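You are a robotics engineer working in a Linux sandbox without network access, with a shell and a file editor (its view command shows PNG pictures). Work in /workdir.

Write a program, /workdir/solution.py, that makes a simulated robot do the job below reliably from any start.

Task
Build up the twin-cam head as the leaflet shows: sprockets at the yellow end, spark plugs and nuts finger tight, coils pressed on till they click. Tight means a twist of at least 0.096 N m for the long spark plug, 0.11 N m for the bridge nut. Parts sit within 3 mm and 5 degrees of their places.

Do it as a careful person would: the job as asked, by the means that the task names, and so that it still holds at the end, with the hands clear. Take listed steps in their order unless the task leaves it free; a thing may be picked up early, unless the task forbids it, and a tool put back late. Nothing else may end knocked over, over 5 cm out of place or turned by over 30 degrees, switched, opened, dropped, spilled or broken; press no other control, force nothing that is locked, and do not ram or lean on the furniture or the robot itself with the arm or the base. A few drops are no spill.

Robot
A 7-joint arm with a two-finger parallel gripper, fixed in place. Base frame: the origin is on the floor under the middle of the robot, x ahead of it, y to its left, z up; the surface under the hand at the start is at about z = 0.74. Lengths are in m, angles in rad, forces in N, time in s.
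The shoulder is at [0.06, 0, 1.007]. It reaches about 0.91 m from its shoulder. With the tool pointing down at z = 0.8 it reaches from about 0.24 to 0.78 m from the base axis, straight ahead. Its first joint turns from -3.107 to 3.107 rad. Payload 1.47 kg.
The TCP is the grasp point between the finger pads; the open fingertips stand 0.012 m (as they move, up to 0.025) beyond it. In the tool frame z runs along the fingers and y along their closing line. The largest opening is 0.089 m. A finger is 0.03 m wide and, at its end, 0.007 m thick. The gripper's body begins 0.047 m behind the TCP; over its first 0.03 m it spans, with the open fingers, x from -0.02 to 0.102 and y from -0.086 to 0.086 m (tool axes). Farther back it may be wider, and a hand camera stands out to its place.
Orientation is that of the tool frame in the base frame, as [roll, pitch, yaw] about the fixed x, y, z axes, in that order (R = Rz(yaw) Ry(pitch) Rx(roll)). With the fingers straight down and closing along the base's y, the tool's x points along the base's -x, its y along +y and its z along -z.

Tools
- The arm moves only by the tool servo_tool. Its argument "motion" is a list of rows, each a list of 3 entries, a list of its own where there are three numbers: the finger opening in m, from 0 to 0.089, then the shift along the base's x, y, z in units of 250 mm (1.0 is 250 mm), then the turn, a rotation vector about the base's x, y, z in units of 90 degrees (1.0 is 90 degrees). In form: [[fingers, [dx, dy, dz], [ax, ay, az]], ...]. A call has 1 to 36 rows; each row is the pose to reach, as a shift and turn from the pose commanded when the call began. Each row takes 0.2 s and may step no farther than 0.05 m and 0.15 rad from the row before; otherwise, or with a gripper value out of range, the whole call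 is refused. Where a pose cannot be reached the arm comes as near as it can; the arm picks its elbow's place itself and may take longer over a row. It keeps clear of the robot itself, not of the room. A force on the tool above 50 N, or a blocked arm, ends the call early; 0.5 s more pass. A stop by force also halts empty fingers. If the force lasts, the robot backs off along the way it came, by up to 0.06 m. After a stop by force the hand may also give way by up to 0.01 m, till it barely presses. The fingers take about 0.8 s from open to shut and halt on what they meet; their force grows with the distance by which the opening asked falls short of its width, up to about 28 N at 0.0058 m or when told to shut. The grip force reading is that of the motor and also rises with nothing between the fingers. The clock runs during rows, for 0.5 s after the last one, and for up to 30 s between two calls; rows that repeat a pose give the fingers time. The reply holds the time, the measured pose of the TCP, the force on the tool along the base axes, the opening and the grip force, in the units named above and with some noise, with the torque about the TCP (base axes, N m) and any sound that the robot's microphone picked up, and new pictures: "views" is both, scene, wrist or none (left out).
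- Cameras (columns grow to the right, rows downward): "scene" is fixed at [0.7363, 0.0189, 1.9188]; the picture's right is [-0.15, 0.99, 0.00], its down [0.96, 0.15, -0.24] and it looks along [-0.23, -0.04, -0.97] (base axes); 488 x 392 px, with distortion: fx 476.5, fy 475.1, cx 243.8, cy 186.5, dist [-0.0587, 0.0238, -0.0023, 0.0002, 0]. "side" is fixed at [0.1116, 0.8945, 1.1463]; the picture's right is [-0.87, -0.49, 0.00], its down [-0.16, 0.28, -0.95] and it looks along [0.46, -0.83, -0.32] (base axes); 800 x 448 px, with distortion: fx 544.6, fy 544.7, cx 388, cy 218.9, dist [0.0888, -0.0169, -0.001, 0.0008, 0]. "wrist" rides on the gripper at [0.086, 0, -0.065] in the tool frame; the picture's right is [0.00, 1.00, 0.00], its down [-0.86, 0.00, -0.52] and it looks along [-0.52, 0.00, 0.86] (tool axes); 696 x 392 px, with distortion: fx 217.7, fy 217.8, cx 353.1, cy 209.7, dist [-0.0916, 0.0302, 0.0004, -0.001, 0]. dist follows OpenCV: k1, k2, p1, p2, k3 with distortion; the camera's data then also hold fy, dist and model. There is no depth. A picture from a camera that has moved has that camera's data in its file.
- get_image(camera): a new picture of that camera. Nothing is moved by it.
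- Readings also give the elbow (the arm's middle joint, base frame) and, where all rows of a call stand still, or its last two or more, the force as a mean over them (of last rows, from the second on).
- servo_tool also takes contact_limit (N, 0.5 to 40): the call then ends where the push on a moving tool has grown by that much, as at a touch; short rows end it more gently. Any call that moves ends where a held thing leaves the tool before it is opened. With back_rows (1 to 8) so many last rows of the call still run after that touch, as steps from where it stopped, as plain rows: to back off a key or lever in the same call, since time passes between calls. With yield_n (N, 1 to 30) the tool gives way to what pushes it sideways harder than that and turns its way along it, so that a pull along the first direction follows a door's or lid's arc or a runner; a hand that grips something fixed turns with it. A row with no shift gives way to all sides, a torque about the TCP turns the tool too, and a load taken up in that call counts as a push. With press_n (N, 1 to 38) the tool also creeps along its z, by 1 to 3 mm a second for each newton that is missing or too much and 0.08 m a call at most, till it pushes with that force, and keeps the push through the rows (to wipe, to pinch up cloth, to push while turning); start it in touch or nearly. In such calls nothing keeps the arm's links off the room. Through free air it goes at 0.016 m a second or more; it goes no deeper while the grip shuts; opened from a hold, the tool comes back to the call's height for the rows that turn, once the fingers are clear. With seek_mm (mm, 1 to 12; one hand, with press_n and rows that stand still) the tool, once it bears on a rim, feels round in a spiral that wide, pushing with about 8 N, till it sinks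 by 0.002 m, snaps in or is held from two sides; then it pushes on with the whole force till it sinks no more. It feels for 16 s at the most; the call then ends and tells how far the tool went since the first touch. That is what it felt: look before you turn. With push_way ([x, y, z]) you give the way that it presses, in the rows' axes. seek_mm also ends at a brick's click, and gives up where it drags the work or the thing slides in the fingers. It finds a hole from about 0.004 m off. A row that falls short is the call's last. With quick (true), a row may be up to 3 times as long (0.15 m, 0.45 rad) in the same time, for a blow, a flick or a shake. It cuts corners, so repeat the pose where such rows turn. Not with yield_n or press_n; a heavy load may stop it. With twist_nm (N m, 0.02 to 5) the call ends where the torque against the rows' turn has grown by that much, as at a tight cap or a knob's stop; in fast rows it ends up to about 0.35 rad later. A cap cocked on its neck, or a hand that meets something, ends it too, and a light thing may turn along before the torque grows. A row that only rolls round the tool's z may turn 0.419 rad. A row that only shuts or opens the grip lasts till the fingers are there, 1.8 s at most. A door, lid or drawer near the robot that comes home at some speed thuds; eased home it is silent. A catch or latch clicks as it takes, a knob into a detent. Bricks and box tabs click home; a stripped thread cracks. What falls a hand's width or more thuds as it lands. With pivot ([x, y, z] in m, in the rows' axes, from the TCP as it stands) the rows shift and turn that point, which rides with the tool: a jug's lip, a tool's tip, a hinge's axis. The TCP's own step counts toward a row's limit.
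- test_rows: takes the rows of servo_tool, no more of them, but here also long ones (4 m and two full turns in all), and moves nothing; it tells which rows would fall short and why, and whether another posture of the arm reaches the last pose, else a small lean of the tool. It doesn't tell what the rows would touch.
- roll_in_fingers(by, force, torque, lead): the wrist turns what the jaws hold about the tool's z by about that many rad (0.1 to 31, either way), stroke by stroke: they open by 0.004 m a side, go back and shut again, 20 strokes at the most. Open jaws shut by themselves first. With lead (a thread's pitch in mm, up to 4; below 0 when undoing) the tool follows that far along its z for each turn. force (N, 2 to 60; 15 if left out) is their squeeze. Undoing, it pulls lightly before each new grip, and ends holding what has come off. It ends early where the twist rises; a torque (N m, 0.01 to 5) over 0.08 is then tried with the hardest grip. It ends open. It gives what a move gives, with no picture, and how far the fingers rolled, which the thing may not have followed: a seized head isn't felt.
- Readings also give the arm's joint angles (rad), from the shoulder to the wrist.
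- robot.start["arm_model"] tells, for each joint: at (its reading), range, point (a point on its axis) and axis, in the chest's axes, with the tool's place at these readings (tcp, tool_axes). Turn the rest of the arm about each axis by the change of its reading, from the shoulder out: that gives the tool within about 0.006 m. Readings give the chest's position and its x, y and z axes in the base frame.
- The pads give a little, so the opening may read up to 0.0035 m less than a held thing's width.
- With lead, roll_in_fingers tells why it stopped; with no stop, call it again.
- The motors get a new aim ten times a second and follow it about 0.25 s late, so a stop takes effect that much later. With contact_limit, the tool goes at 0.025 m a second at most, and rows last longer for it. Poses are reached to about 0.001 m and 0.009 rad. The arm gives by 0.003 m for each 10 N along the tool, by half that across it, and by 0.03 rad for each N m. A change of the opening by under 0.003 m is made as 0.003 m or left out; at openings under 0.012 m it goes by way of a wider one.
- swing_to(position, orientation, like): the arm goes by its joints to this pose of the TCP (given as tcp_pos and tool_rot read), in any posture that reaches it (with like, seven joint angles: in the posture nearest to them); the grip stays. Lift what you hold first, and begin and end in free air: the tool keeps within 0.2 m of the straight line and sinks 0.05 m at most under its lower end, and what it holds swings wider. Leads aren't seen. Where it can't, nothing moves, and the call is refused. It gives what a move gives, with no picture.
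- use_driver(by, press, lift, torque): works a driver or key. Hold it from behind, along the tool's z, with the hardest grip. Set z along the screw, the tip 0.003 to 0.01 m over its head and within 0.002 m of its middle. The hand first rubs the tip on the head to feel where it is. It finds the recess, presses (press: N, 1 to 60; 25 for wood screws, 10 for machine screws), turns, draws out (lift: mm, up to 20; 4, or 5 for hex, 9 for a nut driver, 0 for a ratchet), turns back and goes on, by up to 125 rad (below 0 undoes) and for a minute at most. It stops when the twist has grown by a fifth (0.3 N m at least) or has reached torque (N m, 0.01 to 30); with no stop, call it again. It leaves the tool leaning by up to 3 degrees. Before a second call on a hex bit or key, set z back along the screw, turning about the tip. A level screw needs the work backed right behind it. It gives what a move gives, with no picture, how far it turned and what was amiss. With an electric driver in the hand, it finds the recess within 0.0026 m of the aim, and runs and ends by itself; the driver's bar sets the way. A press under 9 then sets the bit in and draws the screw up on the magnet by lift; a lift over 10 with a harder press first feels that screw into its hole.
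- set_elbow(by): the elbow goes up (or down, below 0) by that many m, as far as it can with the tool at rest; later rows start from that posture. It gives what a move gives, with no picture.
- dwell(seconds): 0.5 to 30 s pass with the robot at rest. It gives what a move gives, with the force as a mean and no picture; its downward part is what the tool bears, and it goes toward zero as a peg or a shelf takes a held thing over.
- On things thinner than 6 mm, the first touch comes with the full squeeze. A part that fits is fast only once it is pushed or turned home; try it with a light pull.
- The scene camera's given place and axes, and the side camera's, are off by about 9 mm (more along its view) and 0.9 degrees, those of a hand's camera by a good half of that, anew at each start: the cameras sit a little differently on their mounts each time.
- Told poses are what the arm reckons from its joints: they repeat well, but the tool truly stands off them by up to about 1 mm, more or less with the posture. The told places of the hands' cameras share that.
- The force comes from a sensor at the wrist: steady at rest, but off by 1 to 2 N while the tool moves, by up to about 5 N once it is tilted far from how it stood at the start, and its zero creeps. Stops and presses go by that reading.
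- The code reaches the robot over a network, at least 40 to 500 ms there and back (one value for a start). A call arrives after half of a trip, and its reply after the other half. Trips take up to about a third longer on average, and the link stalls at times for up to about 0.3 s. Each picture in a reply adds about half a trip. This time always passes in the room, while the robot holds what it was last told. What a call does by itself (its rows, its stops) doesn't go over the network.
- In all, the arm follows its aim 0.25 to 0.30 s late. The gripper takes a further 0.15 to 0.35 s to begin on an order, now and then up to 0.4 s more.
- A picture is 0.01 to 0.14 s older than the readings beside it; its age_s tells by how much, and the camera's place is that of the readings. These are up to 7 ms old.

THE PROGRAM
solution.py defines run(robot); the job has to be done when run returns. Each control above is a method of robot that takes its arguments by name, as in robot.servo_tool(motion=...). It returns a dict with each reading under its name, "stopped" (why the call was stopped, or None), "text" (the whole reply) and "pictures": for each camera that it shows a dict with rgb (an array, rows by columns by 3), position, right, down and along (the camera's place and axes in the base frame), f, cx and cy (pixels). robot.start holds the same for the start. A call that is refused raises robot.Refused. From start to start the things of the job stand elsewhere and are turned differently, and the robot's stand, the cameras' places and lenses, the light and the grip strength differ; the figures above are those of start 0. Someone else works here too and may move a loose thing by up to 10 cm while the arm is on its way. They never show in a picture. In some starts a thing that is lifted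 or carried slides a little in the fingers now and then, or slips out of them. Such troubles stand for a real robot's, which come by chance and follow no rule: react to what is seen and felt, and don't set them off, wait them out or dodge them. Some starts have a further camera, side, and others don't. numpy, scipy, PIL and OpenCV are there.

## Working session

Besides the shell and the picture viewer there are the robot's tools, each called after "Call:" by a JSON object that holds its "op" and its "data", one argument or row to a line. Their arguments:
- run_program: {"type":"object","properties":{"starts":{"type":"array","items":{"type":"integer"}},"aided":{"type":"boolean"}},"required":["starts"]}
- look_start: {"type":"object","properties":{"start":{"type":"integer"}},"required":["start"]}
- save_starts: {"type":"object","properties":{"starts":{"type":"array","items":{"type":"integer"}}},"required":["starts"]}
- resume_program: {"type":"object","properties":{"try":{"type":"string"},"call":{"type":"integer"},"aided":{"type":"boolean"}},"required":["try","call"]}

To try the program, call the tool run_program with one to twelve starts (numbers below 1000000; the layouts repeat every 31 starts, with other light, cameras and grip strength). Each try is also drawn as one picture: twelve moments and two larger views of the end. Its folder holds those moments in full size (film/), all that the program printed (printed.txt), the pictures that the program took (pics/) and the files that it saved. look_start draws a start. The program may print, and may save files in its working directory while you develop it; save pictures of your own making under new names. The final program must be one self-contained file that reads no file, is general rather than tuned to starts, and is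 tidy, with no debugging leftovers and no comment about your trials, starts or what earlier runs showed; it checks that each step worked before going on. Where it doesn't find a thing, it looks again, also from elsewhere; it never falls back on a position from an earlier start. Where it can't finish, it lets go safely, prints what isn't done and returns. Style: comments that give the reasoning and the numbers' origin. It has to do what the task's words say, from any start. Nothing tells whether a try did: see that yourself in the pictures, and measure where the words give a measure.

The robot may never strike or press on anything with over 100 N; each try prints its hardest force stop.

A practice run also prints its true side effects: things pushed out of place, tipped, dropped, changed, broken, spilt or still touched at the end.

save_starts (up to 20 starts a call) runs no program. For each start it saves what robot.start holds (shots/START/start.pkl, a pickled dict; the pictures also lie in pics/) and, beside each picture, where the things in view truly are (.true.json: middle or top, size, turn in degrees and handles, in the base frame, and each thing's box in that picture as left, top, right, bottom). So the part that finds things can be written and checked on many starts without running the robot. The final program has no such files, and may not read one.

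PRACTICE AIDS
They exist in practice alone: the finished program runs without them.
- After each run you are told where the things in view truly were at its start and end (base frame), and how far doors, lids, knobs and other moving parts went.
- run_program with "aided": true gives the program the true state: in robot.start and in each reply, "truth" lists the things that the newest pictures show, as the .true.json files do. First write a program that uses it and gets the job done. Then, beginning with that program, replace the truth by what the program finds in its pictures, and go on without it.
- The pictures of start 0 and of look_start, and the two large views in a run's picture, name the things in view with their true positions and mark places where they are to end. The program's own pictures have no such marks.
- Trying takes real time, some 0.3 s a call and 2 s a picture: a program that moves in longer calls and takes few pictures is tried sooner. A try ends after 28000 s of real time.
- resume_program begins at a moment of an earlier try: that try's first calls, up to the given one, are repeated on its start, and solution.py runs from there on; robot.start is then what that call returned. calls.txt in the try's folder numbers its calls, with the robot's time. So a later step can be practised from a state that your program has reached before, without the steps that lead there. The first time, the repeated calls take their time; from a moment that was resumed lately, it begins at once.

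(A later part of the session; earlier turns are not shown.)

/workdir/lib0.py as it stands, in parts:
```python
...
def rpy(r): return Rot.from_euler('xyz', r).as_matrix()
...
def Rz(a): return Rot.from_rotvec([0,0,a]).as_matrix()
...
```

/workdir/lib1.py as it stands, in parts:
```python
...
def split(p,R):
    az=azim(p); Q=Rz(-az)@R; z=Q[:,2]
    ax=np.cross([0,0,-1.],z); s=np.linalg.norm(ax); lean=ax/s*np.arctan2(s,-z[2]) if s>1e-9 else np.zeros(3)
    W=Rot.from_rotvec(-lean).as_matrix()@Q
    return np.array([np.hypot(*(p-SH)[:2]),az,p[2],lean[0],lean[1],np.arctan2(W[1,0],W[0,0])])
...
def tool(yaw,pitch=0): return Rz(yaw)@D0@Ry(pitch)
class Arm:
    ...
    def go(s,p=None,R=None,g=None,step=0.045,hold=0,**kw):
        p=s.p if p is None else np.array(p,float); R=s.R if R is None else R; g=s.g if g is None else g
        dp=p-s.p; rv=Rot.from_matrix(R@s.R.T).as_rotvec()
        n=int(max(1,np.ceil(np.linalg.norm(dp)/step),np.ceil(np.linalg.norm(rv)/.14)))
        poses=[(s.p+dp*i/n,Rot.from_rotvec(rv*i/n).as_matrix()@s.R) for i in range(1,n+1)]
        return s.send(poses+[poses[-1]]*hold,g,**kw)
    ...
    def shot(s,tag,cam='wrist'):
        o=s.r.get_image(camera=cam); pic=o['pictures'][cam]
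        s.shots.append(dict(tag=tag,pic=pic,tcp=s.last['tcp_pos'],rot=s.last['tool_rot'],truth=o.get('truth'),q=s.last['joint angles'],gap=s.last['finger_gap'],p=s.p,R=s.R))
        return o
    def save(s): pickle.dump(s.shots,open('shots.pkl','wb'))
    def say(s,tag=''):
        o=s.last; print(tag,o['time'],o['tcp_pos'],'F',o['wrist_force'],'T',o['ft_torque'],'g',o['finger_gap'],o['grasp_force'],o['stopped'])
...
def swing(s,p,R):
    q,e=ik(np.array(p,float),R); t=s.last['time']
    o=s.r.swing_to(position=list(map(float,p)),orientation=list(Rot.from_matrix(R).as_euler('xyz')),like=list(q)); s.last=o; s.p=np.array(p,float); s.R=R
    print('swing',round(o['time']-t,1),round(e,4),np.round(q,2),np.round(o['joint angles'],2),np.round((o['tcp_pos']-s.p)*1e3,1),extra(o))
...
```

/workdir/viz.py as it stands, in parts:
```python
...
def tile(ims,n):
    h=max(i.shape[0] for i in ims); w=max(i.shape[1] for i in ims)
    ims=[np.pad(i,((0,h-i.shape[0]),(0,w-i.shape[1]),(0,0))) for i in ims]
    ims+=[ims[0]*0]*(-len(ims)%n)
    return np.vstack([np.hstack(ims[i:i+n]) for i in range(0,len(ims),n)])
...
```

```bash
cd /workdir; sed -i "s/^    print('swing'.*/    return o/" lib1.py; cat > solution.py <<'E'
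import sys,os
sys.path.insert(0,'/workdir')
from lib1 import *
r=np.radians; Z=np.array([0,0,1.])
def H(u,v,h): return np.array([.5697+v,-.0505-u,.820+h])
def run(robot):
    a=Arm(robot)
    a.go([.55,-.05,1.05],g=.05)
    for (x,y,yaw),u in (((.476,.1962,-10+.2),.092),((.437,.123,-16),-.092)):
        a.swing([x,y,1.0],tool(r(yaw)))
        a.go([x,y,.775],step=.03,g=.04,hold=1); a.go(g=0); 
        o=a.go([x,y,1.0],step=.02,hold=2); a.shot('br')
        a.swing(H(u,0,.16),tool(r(0)))
        a.go(H(u,0,.099),step=.02,hold=1); a.shot('br')
        o=a.go(H(u,0,.055),contact_limit=5); a.say('touch')
        a.go(g=.023,hold=1); a.go(a.p+.11*Z,step=.03); a.shot('br')
    x,y=.3476,.4026
    a.swing([x,y,1.0],tool(r(0)))
    a.go([x,y,.7685],step=.03,g=.035,hold=1); a.go(g=0); 
    o=a.go([x,y,1.0],step=.02,hold=2); a.say('up'); a.shot('nut')
    y0=r(100)
    a.swing(H(.092,-.0685,.16),tool(y0))
    a.go(H(.092,-.0685,.093),step=.02,hold=1); a.shot('nut')
    o=a.go(H(.092,-.0685,.07),contact_limit=4); a.say('touch'); a.shot('nut')
    for i in range(45):
        o=robot.roll_in_fingers(by=np.pi/3,lead=1.25,torque=.17); a.last=o
        if i%6==0 or o['stopped']: a.say('roll'); print(np.round(o['tool_rot'],2),o['fingers rolled'],o['strokes']); a.shot('nut')
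        a.p=np.array(o['tcp_pos']); a.R=rpy(o['tool_rot']); a.g=o['finger_gap']
        if o['stopped']: break
        rv=Rot.from_matrix(tool(y0)@a.R.T).as_rotvec()[2]/(np.pi/2)
        robot.servo_tool(motion=[[a.g,[0,0,0],[0,0,rv*k/3]] for k in (1,2,3)])
    a.go(a.p+.1*Z); a.shot('nut')
    # coil
    ax=np.array([.174,-.985,0])*np.sin(r(87))+Z*np.cos(r(87)); c=np.array([.362,-.318,.754])
    y=np.cross(Z,ax); y/=np.linalg.norm(y); up=np.cross(ax,y)
    z=-(ax+up)/2**.5; x=np.cross(y,z)
    if x@up<0: x,y=-x,-y
    R=np.c_[x,y,z]; g=c-.012*ax-z*.023
    print(split(g,R))
    a.swing([g[0],g[1],1.0],R); a.go(g-z*.06,g=.045); a.go(g,step=.01,contact_limit=5); a.say('coil'); a.go(g=0); a.say('grip'); a.shot('coil')
    a.go(a.p+Z*.22,step=.02); a.say('up'); a.shot('coil')
    C=np.c_[up,np.cross(ax,up),ax]; rel=C.T@R; tip=R.T@(c-.047*ax-g)
    R2=Rz(r(90))@rel; p2=H(.04,0,.072)-R2@tip; print(split(p2,R2))
    a.swing(p2+Z*.07,R2); a.go(p2,step=.02,hold=1); a.shot('coil')
    a.go(p2-Z*.045,contact_limit=4); a.say('touch'); print('tip',a.p+R2@tip-H(0,0,0)); a.shot('coil')
    a.go(g=.04); a.go(a.p-R2[:,2]*.06,step=.02); a.shot('coil')
    a.save()
E
```

```text
(no output)
```

Call:
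{"op": "resume_program", "data": {
  "try": "008_start0",
  "call": 113
}}

```text
start 0: the program ran to its end; ended at 424 s after 57 calls; force stops 0; side effects: none; picture: runs/010_start0/film.png
truly, at the start (base frame, m): bucket tappet middle [0.533, 0.255, 0.753], turned 155.0 degrees; bucket tappet middle [0.596, 0.421, 0.753], turned -119.0 degrees; bucket tappet middle [0.74, 0.245, 0.753], turned -10.0 degrees; bucket tappet middle [0.521, 0.437, 0.753], turned -101.0 degrees; bucket tappet middle [0.749, 0.332, 0.753], turned 41.0 degrees; bucket tappet middle [0.398, -0.013, 0.753], turned -34.0 degrees; bucket tappet middle [0.724, 0.45, 0.753], turned 107.0 degrees; bucket tappet middle [0.696, -0.037, 0.753], turned 117.0 degrees; inlet camshaft middle [0.614, -0.33, 0.783], turned -90.0 degrees; exhaust camshaft middle [0.704, -0.321, 0.783], turned -90.0 degrees; cam bridge middle [0.437, 0.123, 0.752], turned -106.0 degrees; cam bridge middle [0.476, 0.196, 0.752], turned 80.0 degrees; long spark plug middle [0.461, -0.213, 0.788], turned -101.0 degrees; long spark plug middle [0.45, -0.272, 0.788], turned -101.0 degrees; pencil coil middle [0.362, -0.318, 0.76], turned -170.0 degrees; pencil coil middle [0.418, -0.45, 0.762], turned -63.0 degrees
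truly, at the end (base frame, m): bucket tappet middle [0.521, -0.108, 0.819], turned 154.0 degrees; bucket tappet middle [0.596, 0.421, 0.753], turned -119.0 degrees; bucket tappet middle [0.74, 0.245, 0.753], turned -10.0 degrees; bucket tappet middle [0.521, 0.437, 0.753], turned -101.0 degrees; bucket tappet middle [0.749, 0.332, 0.753], turned 41.0 degrees; bucket tappet middle [0.442, 0.0, 0.753], turned -18.0 degrees; bucket tappet middle [0.724, 0.45, 0.753], turned 107.0 degrees; bucket tappet middle [0.69, -0.036, 0.753], turned 118.0 degrees; inlet camshaft middle [0.525, -0.121, 0.847], turned -99.0 degrees; exhaust camshaft middle [0.675, -0.101, 0.816], turned -154.0 degrees; cam bridge middle [0.568, 0.042, 0.86], turned -91.0 degrees; cam bridge middle [0.571, -0.25, 0.757], turned 177.0 degrees; long spark plug middle [0.567, -0.09, 0.848], turned -6.0 degrees; long spark plug middle [0.567, -0.01, 0.849], turned -17.0 degrees; pencil coil middle [0.57, -0.091, 0.916], turned -179.0 degrees; pencil coil middle [0.418, -0.45, 0.762], turned -63.0 degrees
touch 353.6 [0.5723, -0.1435, 0.9241] F [-1.1, -0.3, 0.5] T [0.07, -0.05, 0.0] g 0.018 27.7 stopped in row 1: the force on the tool changed by as much as was asked; the commanded pose now lies on the row's line, as far along as the tool got
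touch 372.1 [0.5689, 0.0414, 0.9109] F [-2.4, -0.3, -1.3] T [0.05, 0.0, 0.01] g 0.018 28.6 stopped in row 1: the force on the tool changed by as much as was asked; the commanded pose now lies on the row's line, as far along as the tool got
up 384.1 [0.348, 0.4028, 1.0005] F [-0.3, -0.1, -0.3] T [0.02, -0.06, 0.01] g 0.0128 27.2 None
touch 391.2 [0.5018, -0.1427, 0.9079] F [0.1, -0.4, 0.2] T [0.04, -0.02, 0.02] g 0.0128 28.1 stopped in row 1: the force on the tool changed by as much as was asked; the commanded pose now lies on the row's line, as far along as the tool got
roll 397.4 [0.5015, -0.1424, 0.908] F [-0.3, -0.6, 0.0] T [0.1, -0.05, 0.02] g 0.0212 0.0 None
[3.14 0.   0.7 ] 1.047 1
roll 401.4 [0.5009, -0.1426, 0.9081] F [-0.2, -0.2, 0.0] T [0.04, -0.04, 0.01] g 0.0 20.5 the jaws are shut, and hold nothing
[3.14 0.   1.75] 0.0 0
[ 0.44139753 -0.81546019  0.77046837  0.40203022  0.61297309  2.56110246]
coil 409.6 [0.363, -0.3211, 0.7709] F [-0.1, -0.2, -0.2] T [0.04, 0.0, 0.07] g 0.0452 0.1 None
grip 411.5 [0.3629, -0.3214, 0.7708] F [0.0, -0.2, -0.1] T [0.02, 0.0, 0.06] g 0.022 27.6 None
up 414.4 [0.3624, -0.3211, 0.9908] F [-0.3, -0.3, -1.8] T [0.08, -0.01, 0.04] g 0.022 27.9 None
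[ 0.51507547 -0.14459933  0.94331469 -0.77720153 -0.11317269  1.71539565]
touch 420.4 [0.5695, -0.0743, 0.9384] F [-1.2, 0.1, -1.1] T [0.07, 0.01, -0.03] g 0.022 27.6 stopped in row 1: the force on the tool changed by as much as was asked; the commanded pose now lies on the row's line, as far along as the tool got
tip [-0.0002     -0.04007971  0.06708531]
```

View /workdir/runs/010_start0/film.png

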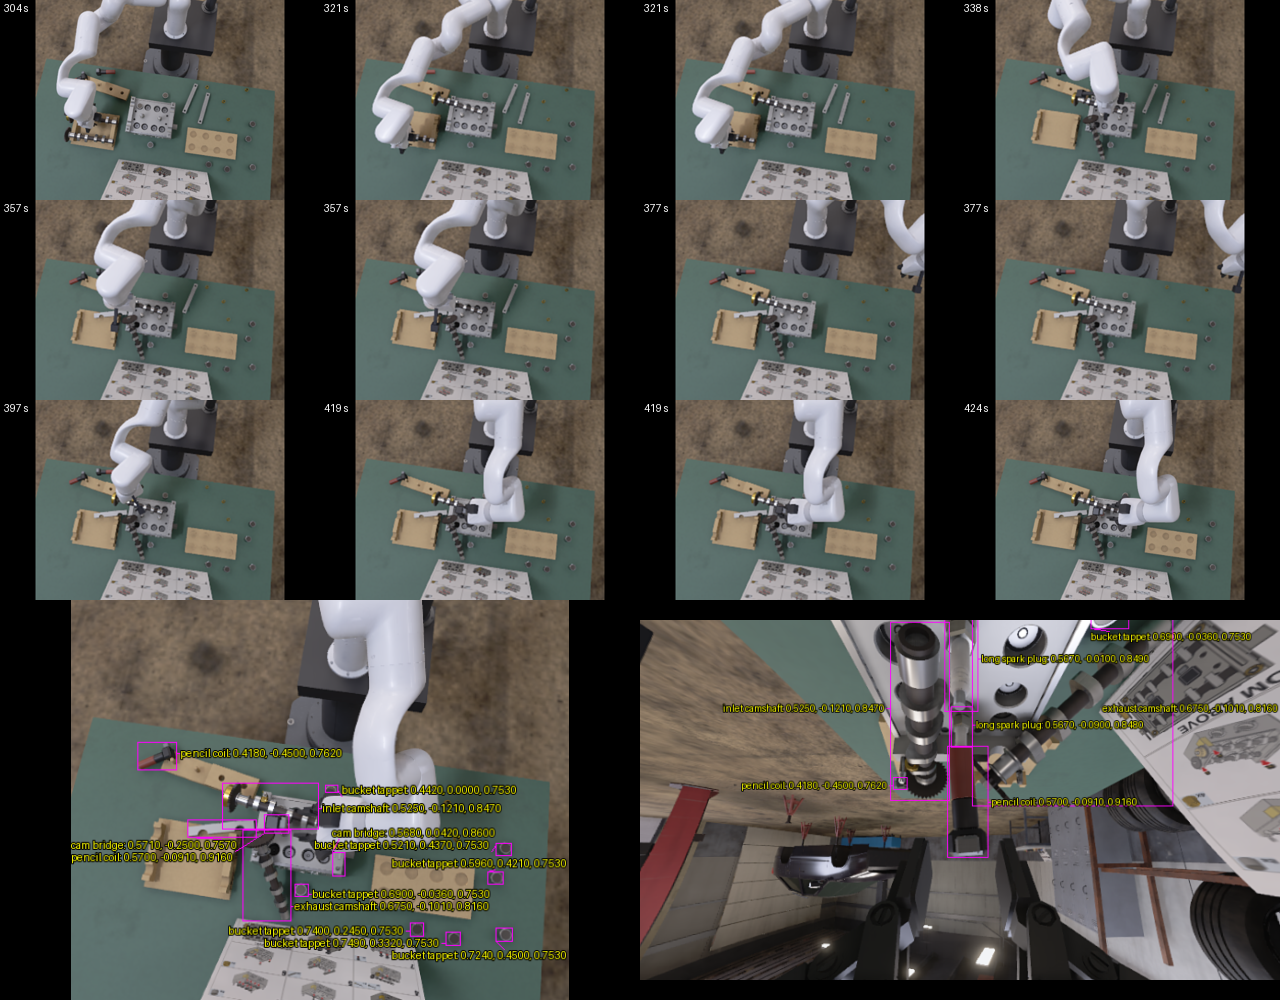

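```bash
cd /workdir; head -3 runs/010_start0/calls.txt;  sed -n 110,118p runs/010_start0/calls.txt; python3 -c "
from viz import *
S=pickle.load(open('runs/010_start0/shots.pkl','rb'))
print([s['tag'] for s in S])
im2=[s['pic']['rgb'][::-1,::-1,::-1] for s in [S[1],S[7],S[8],S[-4],S[-3],S[-1]]]
cv2.imwrite('v/b.png',tile(im2,3))
"
```

```text
1 4.6 s servo_tool
2 8.2 s servo_tool
3 10.2 s servo_tool
110 333.3 s get_image
111 335.0 s servo_tool
112 336.0 s servo_tool
113 337.4 s servo_tool
114 338.5 s servo_tool
115 341.0 s swing_to
116 343.4 s servo_tool
117 344.8 s servo_tool
118 348.2 s servo_tool
['br', 'br', 'br', 'br', 'br', 'br', 'nut', 'nut', 'nut', 'nut', 'nut', 'nut', 'coil', 'coil', 'coil', 'coil', 'coil']
```

View /workdir/v/b.png

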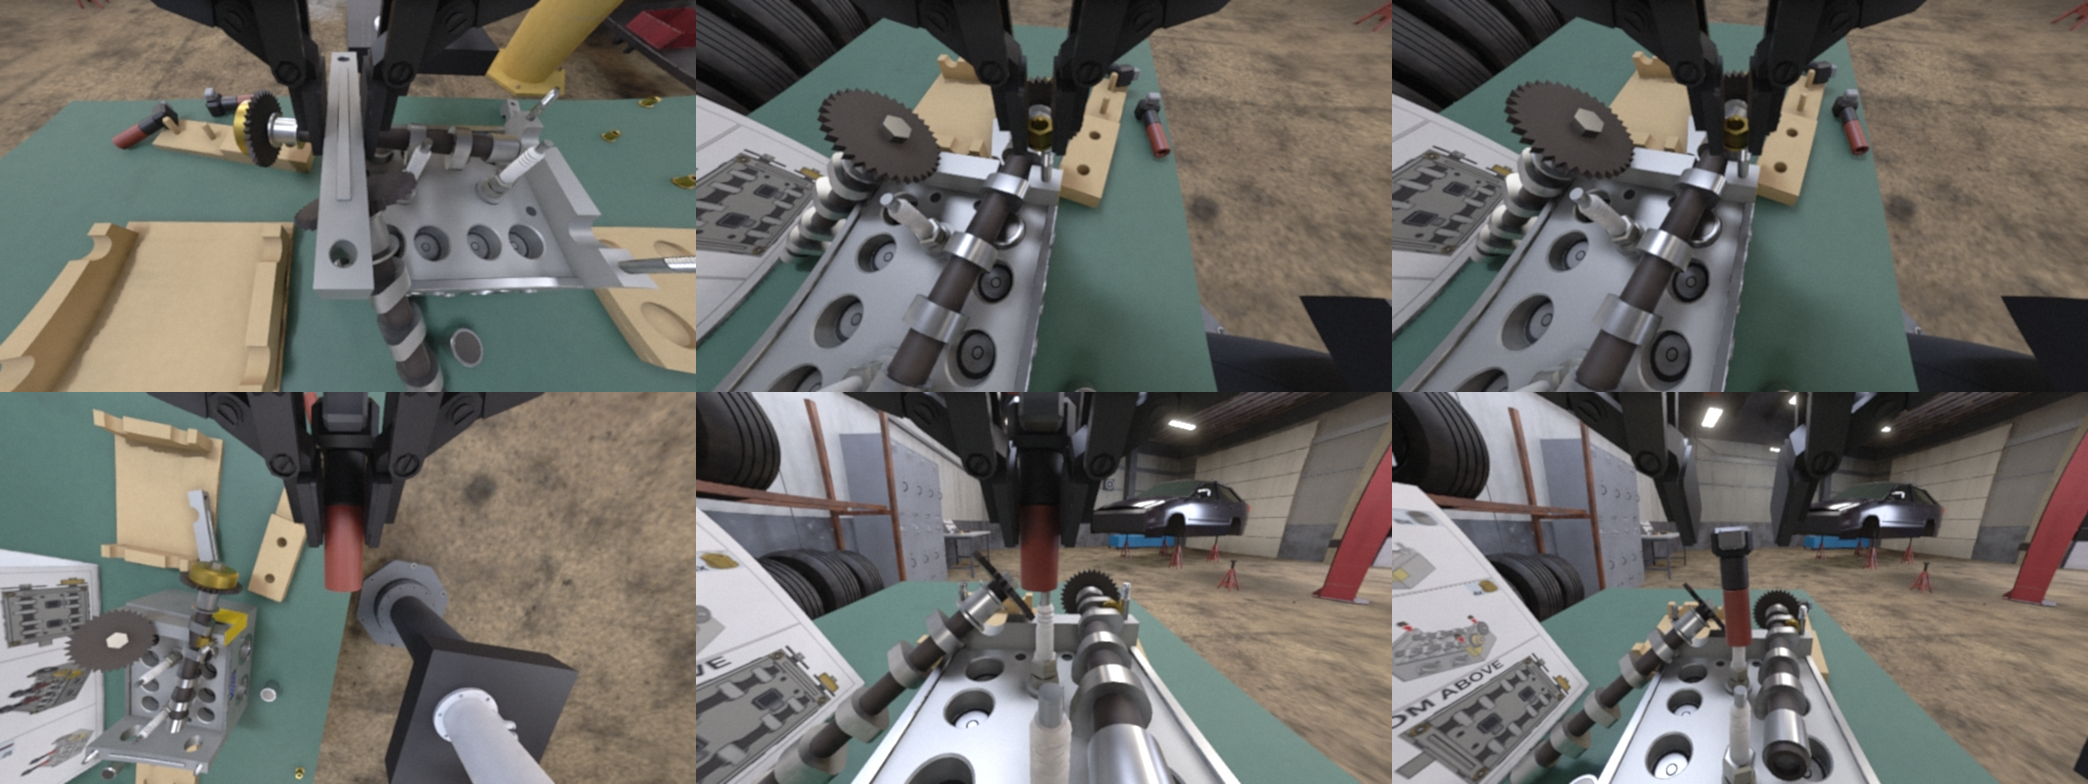

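```bash
cd /workdir && ls -la && cat lib0.py lib1.py && cat ef.py | head -150
```

```text
total 84
drwxr-xr-x  8 agent agent 4096 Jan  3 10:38 .
drwxr-xr-x 22 root  root  4096 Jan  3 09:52 ..
drwxr-xr-x  2 agent agent 4096 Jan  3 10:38 __pycache__
-rw-r--r--  1 agent agent 1965 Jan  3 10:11 ba0.py
-rw-r--r--  1 agent agent 1224 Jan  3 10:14 ba1.py
-rw-r--r--  1 agent agent 3102 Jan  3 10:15 ef.py
-rw-r--r--  1 agent agent  437 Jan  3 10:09 kin0.py
-rw-r--r--  1 agent agent 1509 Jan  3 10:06 lib0.py
-rw-r--r--  1 agent agent 4840 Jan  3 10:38 lib1.py
-rw-r--r--  1 agent agent  389 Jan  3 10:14 m5.py
drwxr-xr-x  2 agent agent 4096 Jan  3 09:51 pics
drwxr-xr-x 10 agent agent 4096 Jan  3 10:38 runs
drwxr-xr-x 23 agent agent 4096 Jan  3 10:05 shots
-rw-r--r--  1 agent agent 2444 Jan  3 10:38 solution.py
drwxr-xr-x  3 agent agent 4096 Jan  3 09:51 start0
-rw-r--r--  1 agent agent  231 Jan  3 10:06 tr.py
drwxr-xr-x  2 agent agent 4096 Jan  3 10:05 v
-rw-r--r--  1 agent agent  320 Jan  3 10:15 v004.npy
-rw-r--r--  1 agent agent 1593 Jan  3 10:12 viz.py
-rw-r--r--  1 agent agent  176 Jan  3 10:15 x004.npy
import numpy as np, cv2, pickle, os, time
from scipy.spatial.transform import Rotation as Rot
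def rpy(r): return Rot.from_euler('xyz', r).as_matrix()
DOWN=np.array([[-1.,0,0],[0,1,0],[0,0,-1]])
def Rz(a): return Rot.from_rotvec([0,0,a]).as_matrix()
def Ry(a): return Rot.from_rotvec([0,a,0]).as_matrix()
def Rx(a): return Rot.from_rotvec([a,0,0]).as_matrix()
class Cam:
    def __init__(s,p):
        s.rgb=p.get('rgb'); s.pos=np.array(p['position'],float)
        s.R=np.array([p['right'],p['down'],p['along']],float)
        s.K=np.array([[p['f'],0,p['cx']],[0,p.get('fy',p['f']),p['cy']],[0,0,1.]]); s.dist=np.array(p.get('dist',np.zeros(5)),float)
    def project(s,P):
        P=np.asarray(P,float); q=(P-s.pos)@s.R.T
        x=q[...,0]/q[...,2]; y=q[...,1]/q[...,2]; r2=x*x+y*y; k1,k2,p1,p2,k3=s.dist
        g=1+k1*r2+k2*r2*r2+k3*r2**3
        return np.stack([s.K[0,0]*(x*g+2*p1*x*y+p2*(r2+2*x*x))+s.K[0,2], s.K[1,1]*(y*g+p1*(r2+2*y*y)+2*p2*x*y)+s.K[1,2]],-1)
    def ray(s,uv):
        uv=np.asarray(uv,float); n=cv2.undistortPointsIter(uv.reshape(-1,1,2),s.K,s.dist,None,None,(3,50,1e-9)).reshape(-1,2)
        d=np.c_[n,np.ones(len(n))]@s.R
        return (d/np.linalg.norm(d,axis=1,keepdims=True)).reshape(uv.shape[:-1]+(3,))
    def at_z(s,uv,z):
        d=s.ray(uv); return s.pos+d*((z-s.pos[2])/d[...,2:3])
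def triang(cams,uvs):
    A=np.zeros((3,3)); b=np.zeros(3)
    for c,uv in zip(cams,uvs):
        d=c.ray(uv); M=np.eye(3)-np.outer(d,d); A+=M; b+=M@c.pos
    return np.linalg.solve(A,b)
from lib0 import *
SH=np.array([.06,0,1.007])
D0=np.diag([1.,-1,-1])
CAM=np.array([.086,0,-.065])
def wrap(a): return (a+np.pi)%(2*np.pi)-np.pi
def azim(p): return np.arctan2(p[1]-SH[1],p[0]-SH[0])
def split(p,R):
    az=azim(p); Q=Rz(-az)@R; z=Q[:,2]
    ax=np.cross([0,0,-1.],z); s=np.linalg.norm(ax); lean=ax/s*np.arctan2(s,-z[2]) if s>1e-9 else np.zeros(3)
    W=Rot.from_rotvec(-lean).as_matrix()@Q
    return np.array([np.hypot(*(p-SH)[:2]),az,p[2],lean[0],lean[1],np.arctan2(W[1,0],W[0,0])])
def join(c):
    return np.array([SH[0]+c[0]*np.cos(c[1]),c[0]*np.sin(c[1]),c[2]]), Rz(c[1])@Rot.from_rotvec([c[3],c[4],0]).as_matrix()@Rz(c[5])@D0
def tool(yaw,pitch=0): return Rz(yaw)@D0@Ry(pitch)
class Arm:
    def __init__(s,robot):
        s.r=robot; st=robot.start; s.last=st
        s.p=np.array(st['tcp_pos']); s.R=rpy(st['tool_rot']); s.g=min(0.089,st['finger_gap']); s.shots=[]
    def send(s,poses,g,**kw):
        for k in range(0,len(poses),36):
            part=poses[k:k+36]
            rows=[[float(g),list((p-s.p)/.25),list(Rot.from_matrix(R@s.R.T).as_rotvec()/(np.pi/2))] for p,R in part]
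            o=s.r.servo_tool(motion=rows,**kw); s.last=o; s.g=g
            if o['stopped'] or 'out of reach' in o['text']:
                s.p=np.array(o['tcp_pos']); s.R=rpy(o['tool_rot']); return o
            s.p,s.R=part[-1]
        return o
    def go(s,p=None,R=None,g=None,step=0.045,hold=0,**kw):
        p=s.p if p is None else np.array(p,float); R=s.R if R is None else R; g=s.g if g is None else g
        dp=p-s.p; rv=Rot.from_matrix(R@s.R.T).as_rotvec()
        n=int(max(1,np.ceil(np.linalg.norm(dp)/step),np.ceil(np.linalg.norm(rv)/.14)))
        poses=[(s.p+dp*i/n,Rot.from_rotvec(rv*i/n).as_matrix()@s.R) for i in range(1,n+1)]
        return s.send(poses+[poses[-1]]*hold,g,**kw)
    def fly(s,p,R,g=None,hold=0):
        g=s.g if g is None else g
        a=split(s.p,s.R); b=split(np.array(p,float),R)
        q7=s.last['joint angles'][6]
        if abs(a[5])>2.2 and a[5]*q7>0: a[5]-=2*np.pi*np.sign(a[5])
        n=1
        while True:
            ps=[join(a+(b-a)*i/n) for i in range(n+1)]
            if all(np.linalg.norm(u[0]-v[0])<.046 and Rot.from_matrix(u[1]@v[1].T).magnitude()<.14 for u,v in zip(ps,ps[1:])): break
            n+=1
        ps=ps[1:]+[ps[-1]]*hold
        for k in range(0,len(ps),20):
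            o=s.send(ps[k:k+20],g)
            if o['stopped'] or 'out of reach' in o['text']: print('FLY',o['stopped'],o['text']); break
        return o
    def look(s,target,dist,yaw,elev,tag,g=None):
        # camera axis through target; elev = angle off the vertical, toward -x of the tool
        R=tool(yaw,np.arctan2(.5168,.856)-elev)
        along=R@np.array([-.5168,0,.856])
        s.fly(np.array(target)-along*dist-R@CAM,R,g,hold=1); return s.shot(tag)
    def shot(s,tag,cam='wrist'):
        o=s.r.get_image(camera=cam); pic=o['pictures'][cam]
        s.shots.append(dict(tag=tag,pic=pic,tcp=s.last['tcp_pos'],rot=s.last['tool_rot'],truth=o.get('truth'),q=s.last['joint angles'],gap=s.last['finger_gap'],p=s.p,R=s.R))
        return o
    def save(s): pickle.dump(s.shots,open('shots.pkl','wb'))
    def say(s,tag=''):
        o=s.last; print(tag,o['time'],o['tcp_pos'],'F',o['wrist_force'],'T',o['ft_torque'],'g',o['finger_gap'],o['grasp_force'],o['stopped'])
def extra(o):
    return [l for l in o['text'].split('\n') if l.split(':')[0] not in ('time','tcp_pos','tool_rot','wrist_force','ft_torque','finger_gap','grasp_force','joint angles','elbow','chest position','chest axes',"joints allow a turn about the tool's z of",'fingers rolled','strokes')]
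JP=np.array([[.06,0,1.007],[.06,0,1.007],[.06,0,1.3],[.1125,0,1.3],[.035,0,1.6425],[.035,0,1.6425],[-.041,0,1.7395]])
JA=np.array([[0,0,1.],[0,1,0]]*3+[[0,0,1.]])
TCP0=np.array([-.041,0,1.8893]); R0=np.diag([-1.,-1,1])
def fk(q):
    R=np.eye(3); t=np.zeros(3); P=[];A=[]
    for p,a,x in zip(JP,JA,q):
        P.append(R@p+t); A.append(R@a); c,s=np.cos(x),np.sin(x)
        Q=np.array([[c,-s,0],[s,c,0],[0,0,1]]) if a[2] else np.array([[c,0,s],[0,1,0],[-s,0,c]])
        t=R@(p-Q@p)+t; R=R@Q
    p=R@TCP0+t; A=np.array(A)
    return p,R@R0,np.vstack([np.cross(A,p-np.array(P)).T,A.T])
def ik(p,R):
    c=split(p,R); ref=np.array([c[1],.5,0,1.5,0,1.1,-c[5]]); q=ref.copy(); w=np.array([0,0,1,0,.5,0,0])
    for it in range(60):
        pp,RR,J=fk(q); e=np.r_[p-pp,Rot.from_matrix(R@RR.T).as_rotvec()*.3]; J[3:]*=.3
        k=.05*.75**it+1e-4
        dq=np.linalg.solve(J.T@J+np.diag(k*k*w+1e-5),J.T@e-k*k*w*(q-ref)); q+=dq*min(1,.4/np.abs(dq).max())
    return q,np.linalg.norm(e)
def swing(s,p,R):
    q,e=ik(np.array(p,float),R); t=s.last['time']
    o=s.r.swing_to(position=list(map(float,p)),orientation=list(Rot.from_matrix(R).as_euler('xyz')),like=list(q)); s.last=o; s.p=np.array(p,float); s.R=R
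    return o
Arm.swing=swing
from viz import *
from ba0 import corr
from scipy.optimize import least_squares
np.set_printoptions(precision=4,suppress=True,linewidth=150)
def gray(c): return cv2.cvtColor(c.rgb,cv2.COLOR_RGB2GRAY).astype(np.float32)
def edges(img,uv,n,w,sign):
    t=np.arange(-w-1,w+1.01,.25); q=(uv[:,None]+t[None,:,None]*n[:,None]).astype(np.float32)
    pr=cv2.remap(img,q[...,0],q[...,1],cv2.INTER_CUBIC,borderMode=cv2.BORDER_REPLICATE)
    g=pr[:,6:]-pr[:,:-6]; t=t[3:-3]; g=np.where(np.asarray(sign)[:,None]==0,np.abs(g),g*np.asarray(sign)[:,None])
    pk=(g[:,1:-1]>=g[:,2:])&(g[:,1:-1]>=g[:,:-2])
    sc=np.where(pk,g[:,1:-1]*np.exp(-.5*(t[1:-1]/(w*.7))**2),-1); i=sc.argmax(1)+1; k=np.arange(len(i))
    a,b,c=g[k,i-1],g[k,i],g[k,i+1]; d=t[i]+.25*np.clip((a-c)/(2*(a+c-2*b)-1e-9),-1,1)
    return d,np.where(sc.max(1)>0,b,0)
def headpts(m):
    # m: bore u1,u2,v,r, hole u,v,r, well u, r, dz
    P=[];N=[];t=np.arange(24)*2*np.pi/24; e=np.c_[np.cos(t),np.sin(t),0*t]
    for su in(-1,1):
        for sv in(-1,1):
            for u in m[:2]: P.append([su*u,sv*m[2],0]+m[3]*e); N.append(e)
            P.append([su*m[4],sv*m[5],0]+m[6]*e); N.append(e)
        P.append([su*m[7],0,m[9]]+m[8]*e); N.append(e)
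    return np.vstack(P),np.vstack(N)
def fit(S,intr=False):
    C=[Cam(s['pic']) for s in S]; G=[gray(c) for c in C]
    v=np.r_[np.zeros(6),.5695,-.0509,.8206,-np.pi/2,.022,.058,.045,.0145,.0735,.019,.0045,.040,.0075,.003,0,0,0,0]
    v[:6]=[-0.0019,-0.0007,0.0006,0.0164,-0.0111,0.0107]
    def cc(c,v):
        d=corr(c,v[:6]); d.K=d.K.copy(); d.K[0,0]*=1+v[20]; d.K[1,1]*=1+v[20]; d.K[0,2]+=v[21]*200; d.K[1,2]+=v[22]*200; d.dist=d.dist+[v[23],0,0,0,0]; return d
    def world(v):
        P,N=headpts(v[10:20]); R=Rz(v[9]); return P@R.T+v[6:9],N@R.T
    for w in (4,3,2,2,1.5):
        P,N=world(v); T=np.cross([0,0,1],N); obs=[]
        for c,g in zip(C,G):
            c=cc(c,v); uv=c.project(P); t=c.project(P+T*1e-4)-uv; n=np.c_[t[:,1],-t[:,0]]; n/=np.linalg.norm(n,axis=1,keepdims=True)
            n*=np.sign(((c.project(P+N*1e-4)-uv)*n).sum(1))[:,None]
            d,s=edges(g,uv,n,w,np.ones(len(uv))); ok=(s>10)&(uv[:,1]>3)&(uv[:,1]<388)
            obs.append((ok,uv[ok]+d[ok,None]*n[ok],n[ok]))
        def res(v,split=False):
            P,_=world(v); r=[((cc(c,v).project(P[ok])-q)*n).sum(1) for c,(ok,q,n) in zip(C,obs)]
            return r if split else np.concatenate(r+[v[20:]/(.1 if intr else 1e-7)])
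        r=least_squares(res,v,loss='soft_l1',f_scale=.3,x_scale=.001); v=r.x
    print(v[:6],v[6:10],v[10:20]*1000,v[20:],np.median(np.abs(r.fun)))
    for k,(rr,(ok,q,n)) in enumerate(zip(res(v,True),obs)):
        good=np.abs(rr)<1.2; print(k,ok.sum(),np.linalg.lstsq(n[good],rr[good],rcond=None)[0].round(2),end=' | ')
    print(); return v
if __name__=='__main__':
    S5=pickle.load(open('runs/005_start0/shots.pkl','rb'))
    S4=[s for s in pickle.load(open('runs/004_start0/shots.pkl','rb')) if s['tag']=='head']
    S=[s for s in S5 if s['tag'] in('head','well','bore')]
    fit(S); fit(S4); v=fit(S+S4); fit(S+S4,True); np.save('x004.npy',v[:6]); np.save('v004.npy',v)
```

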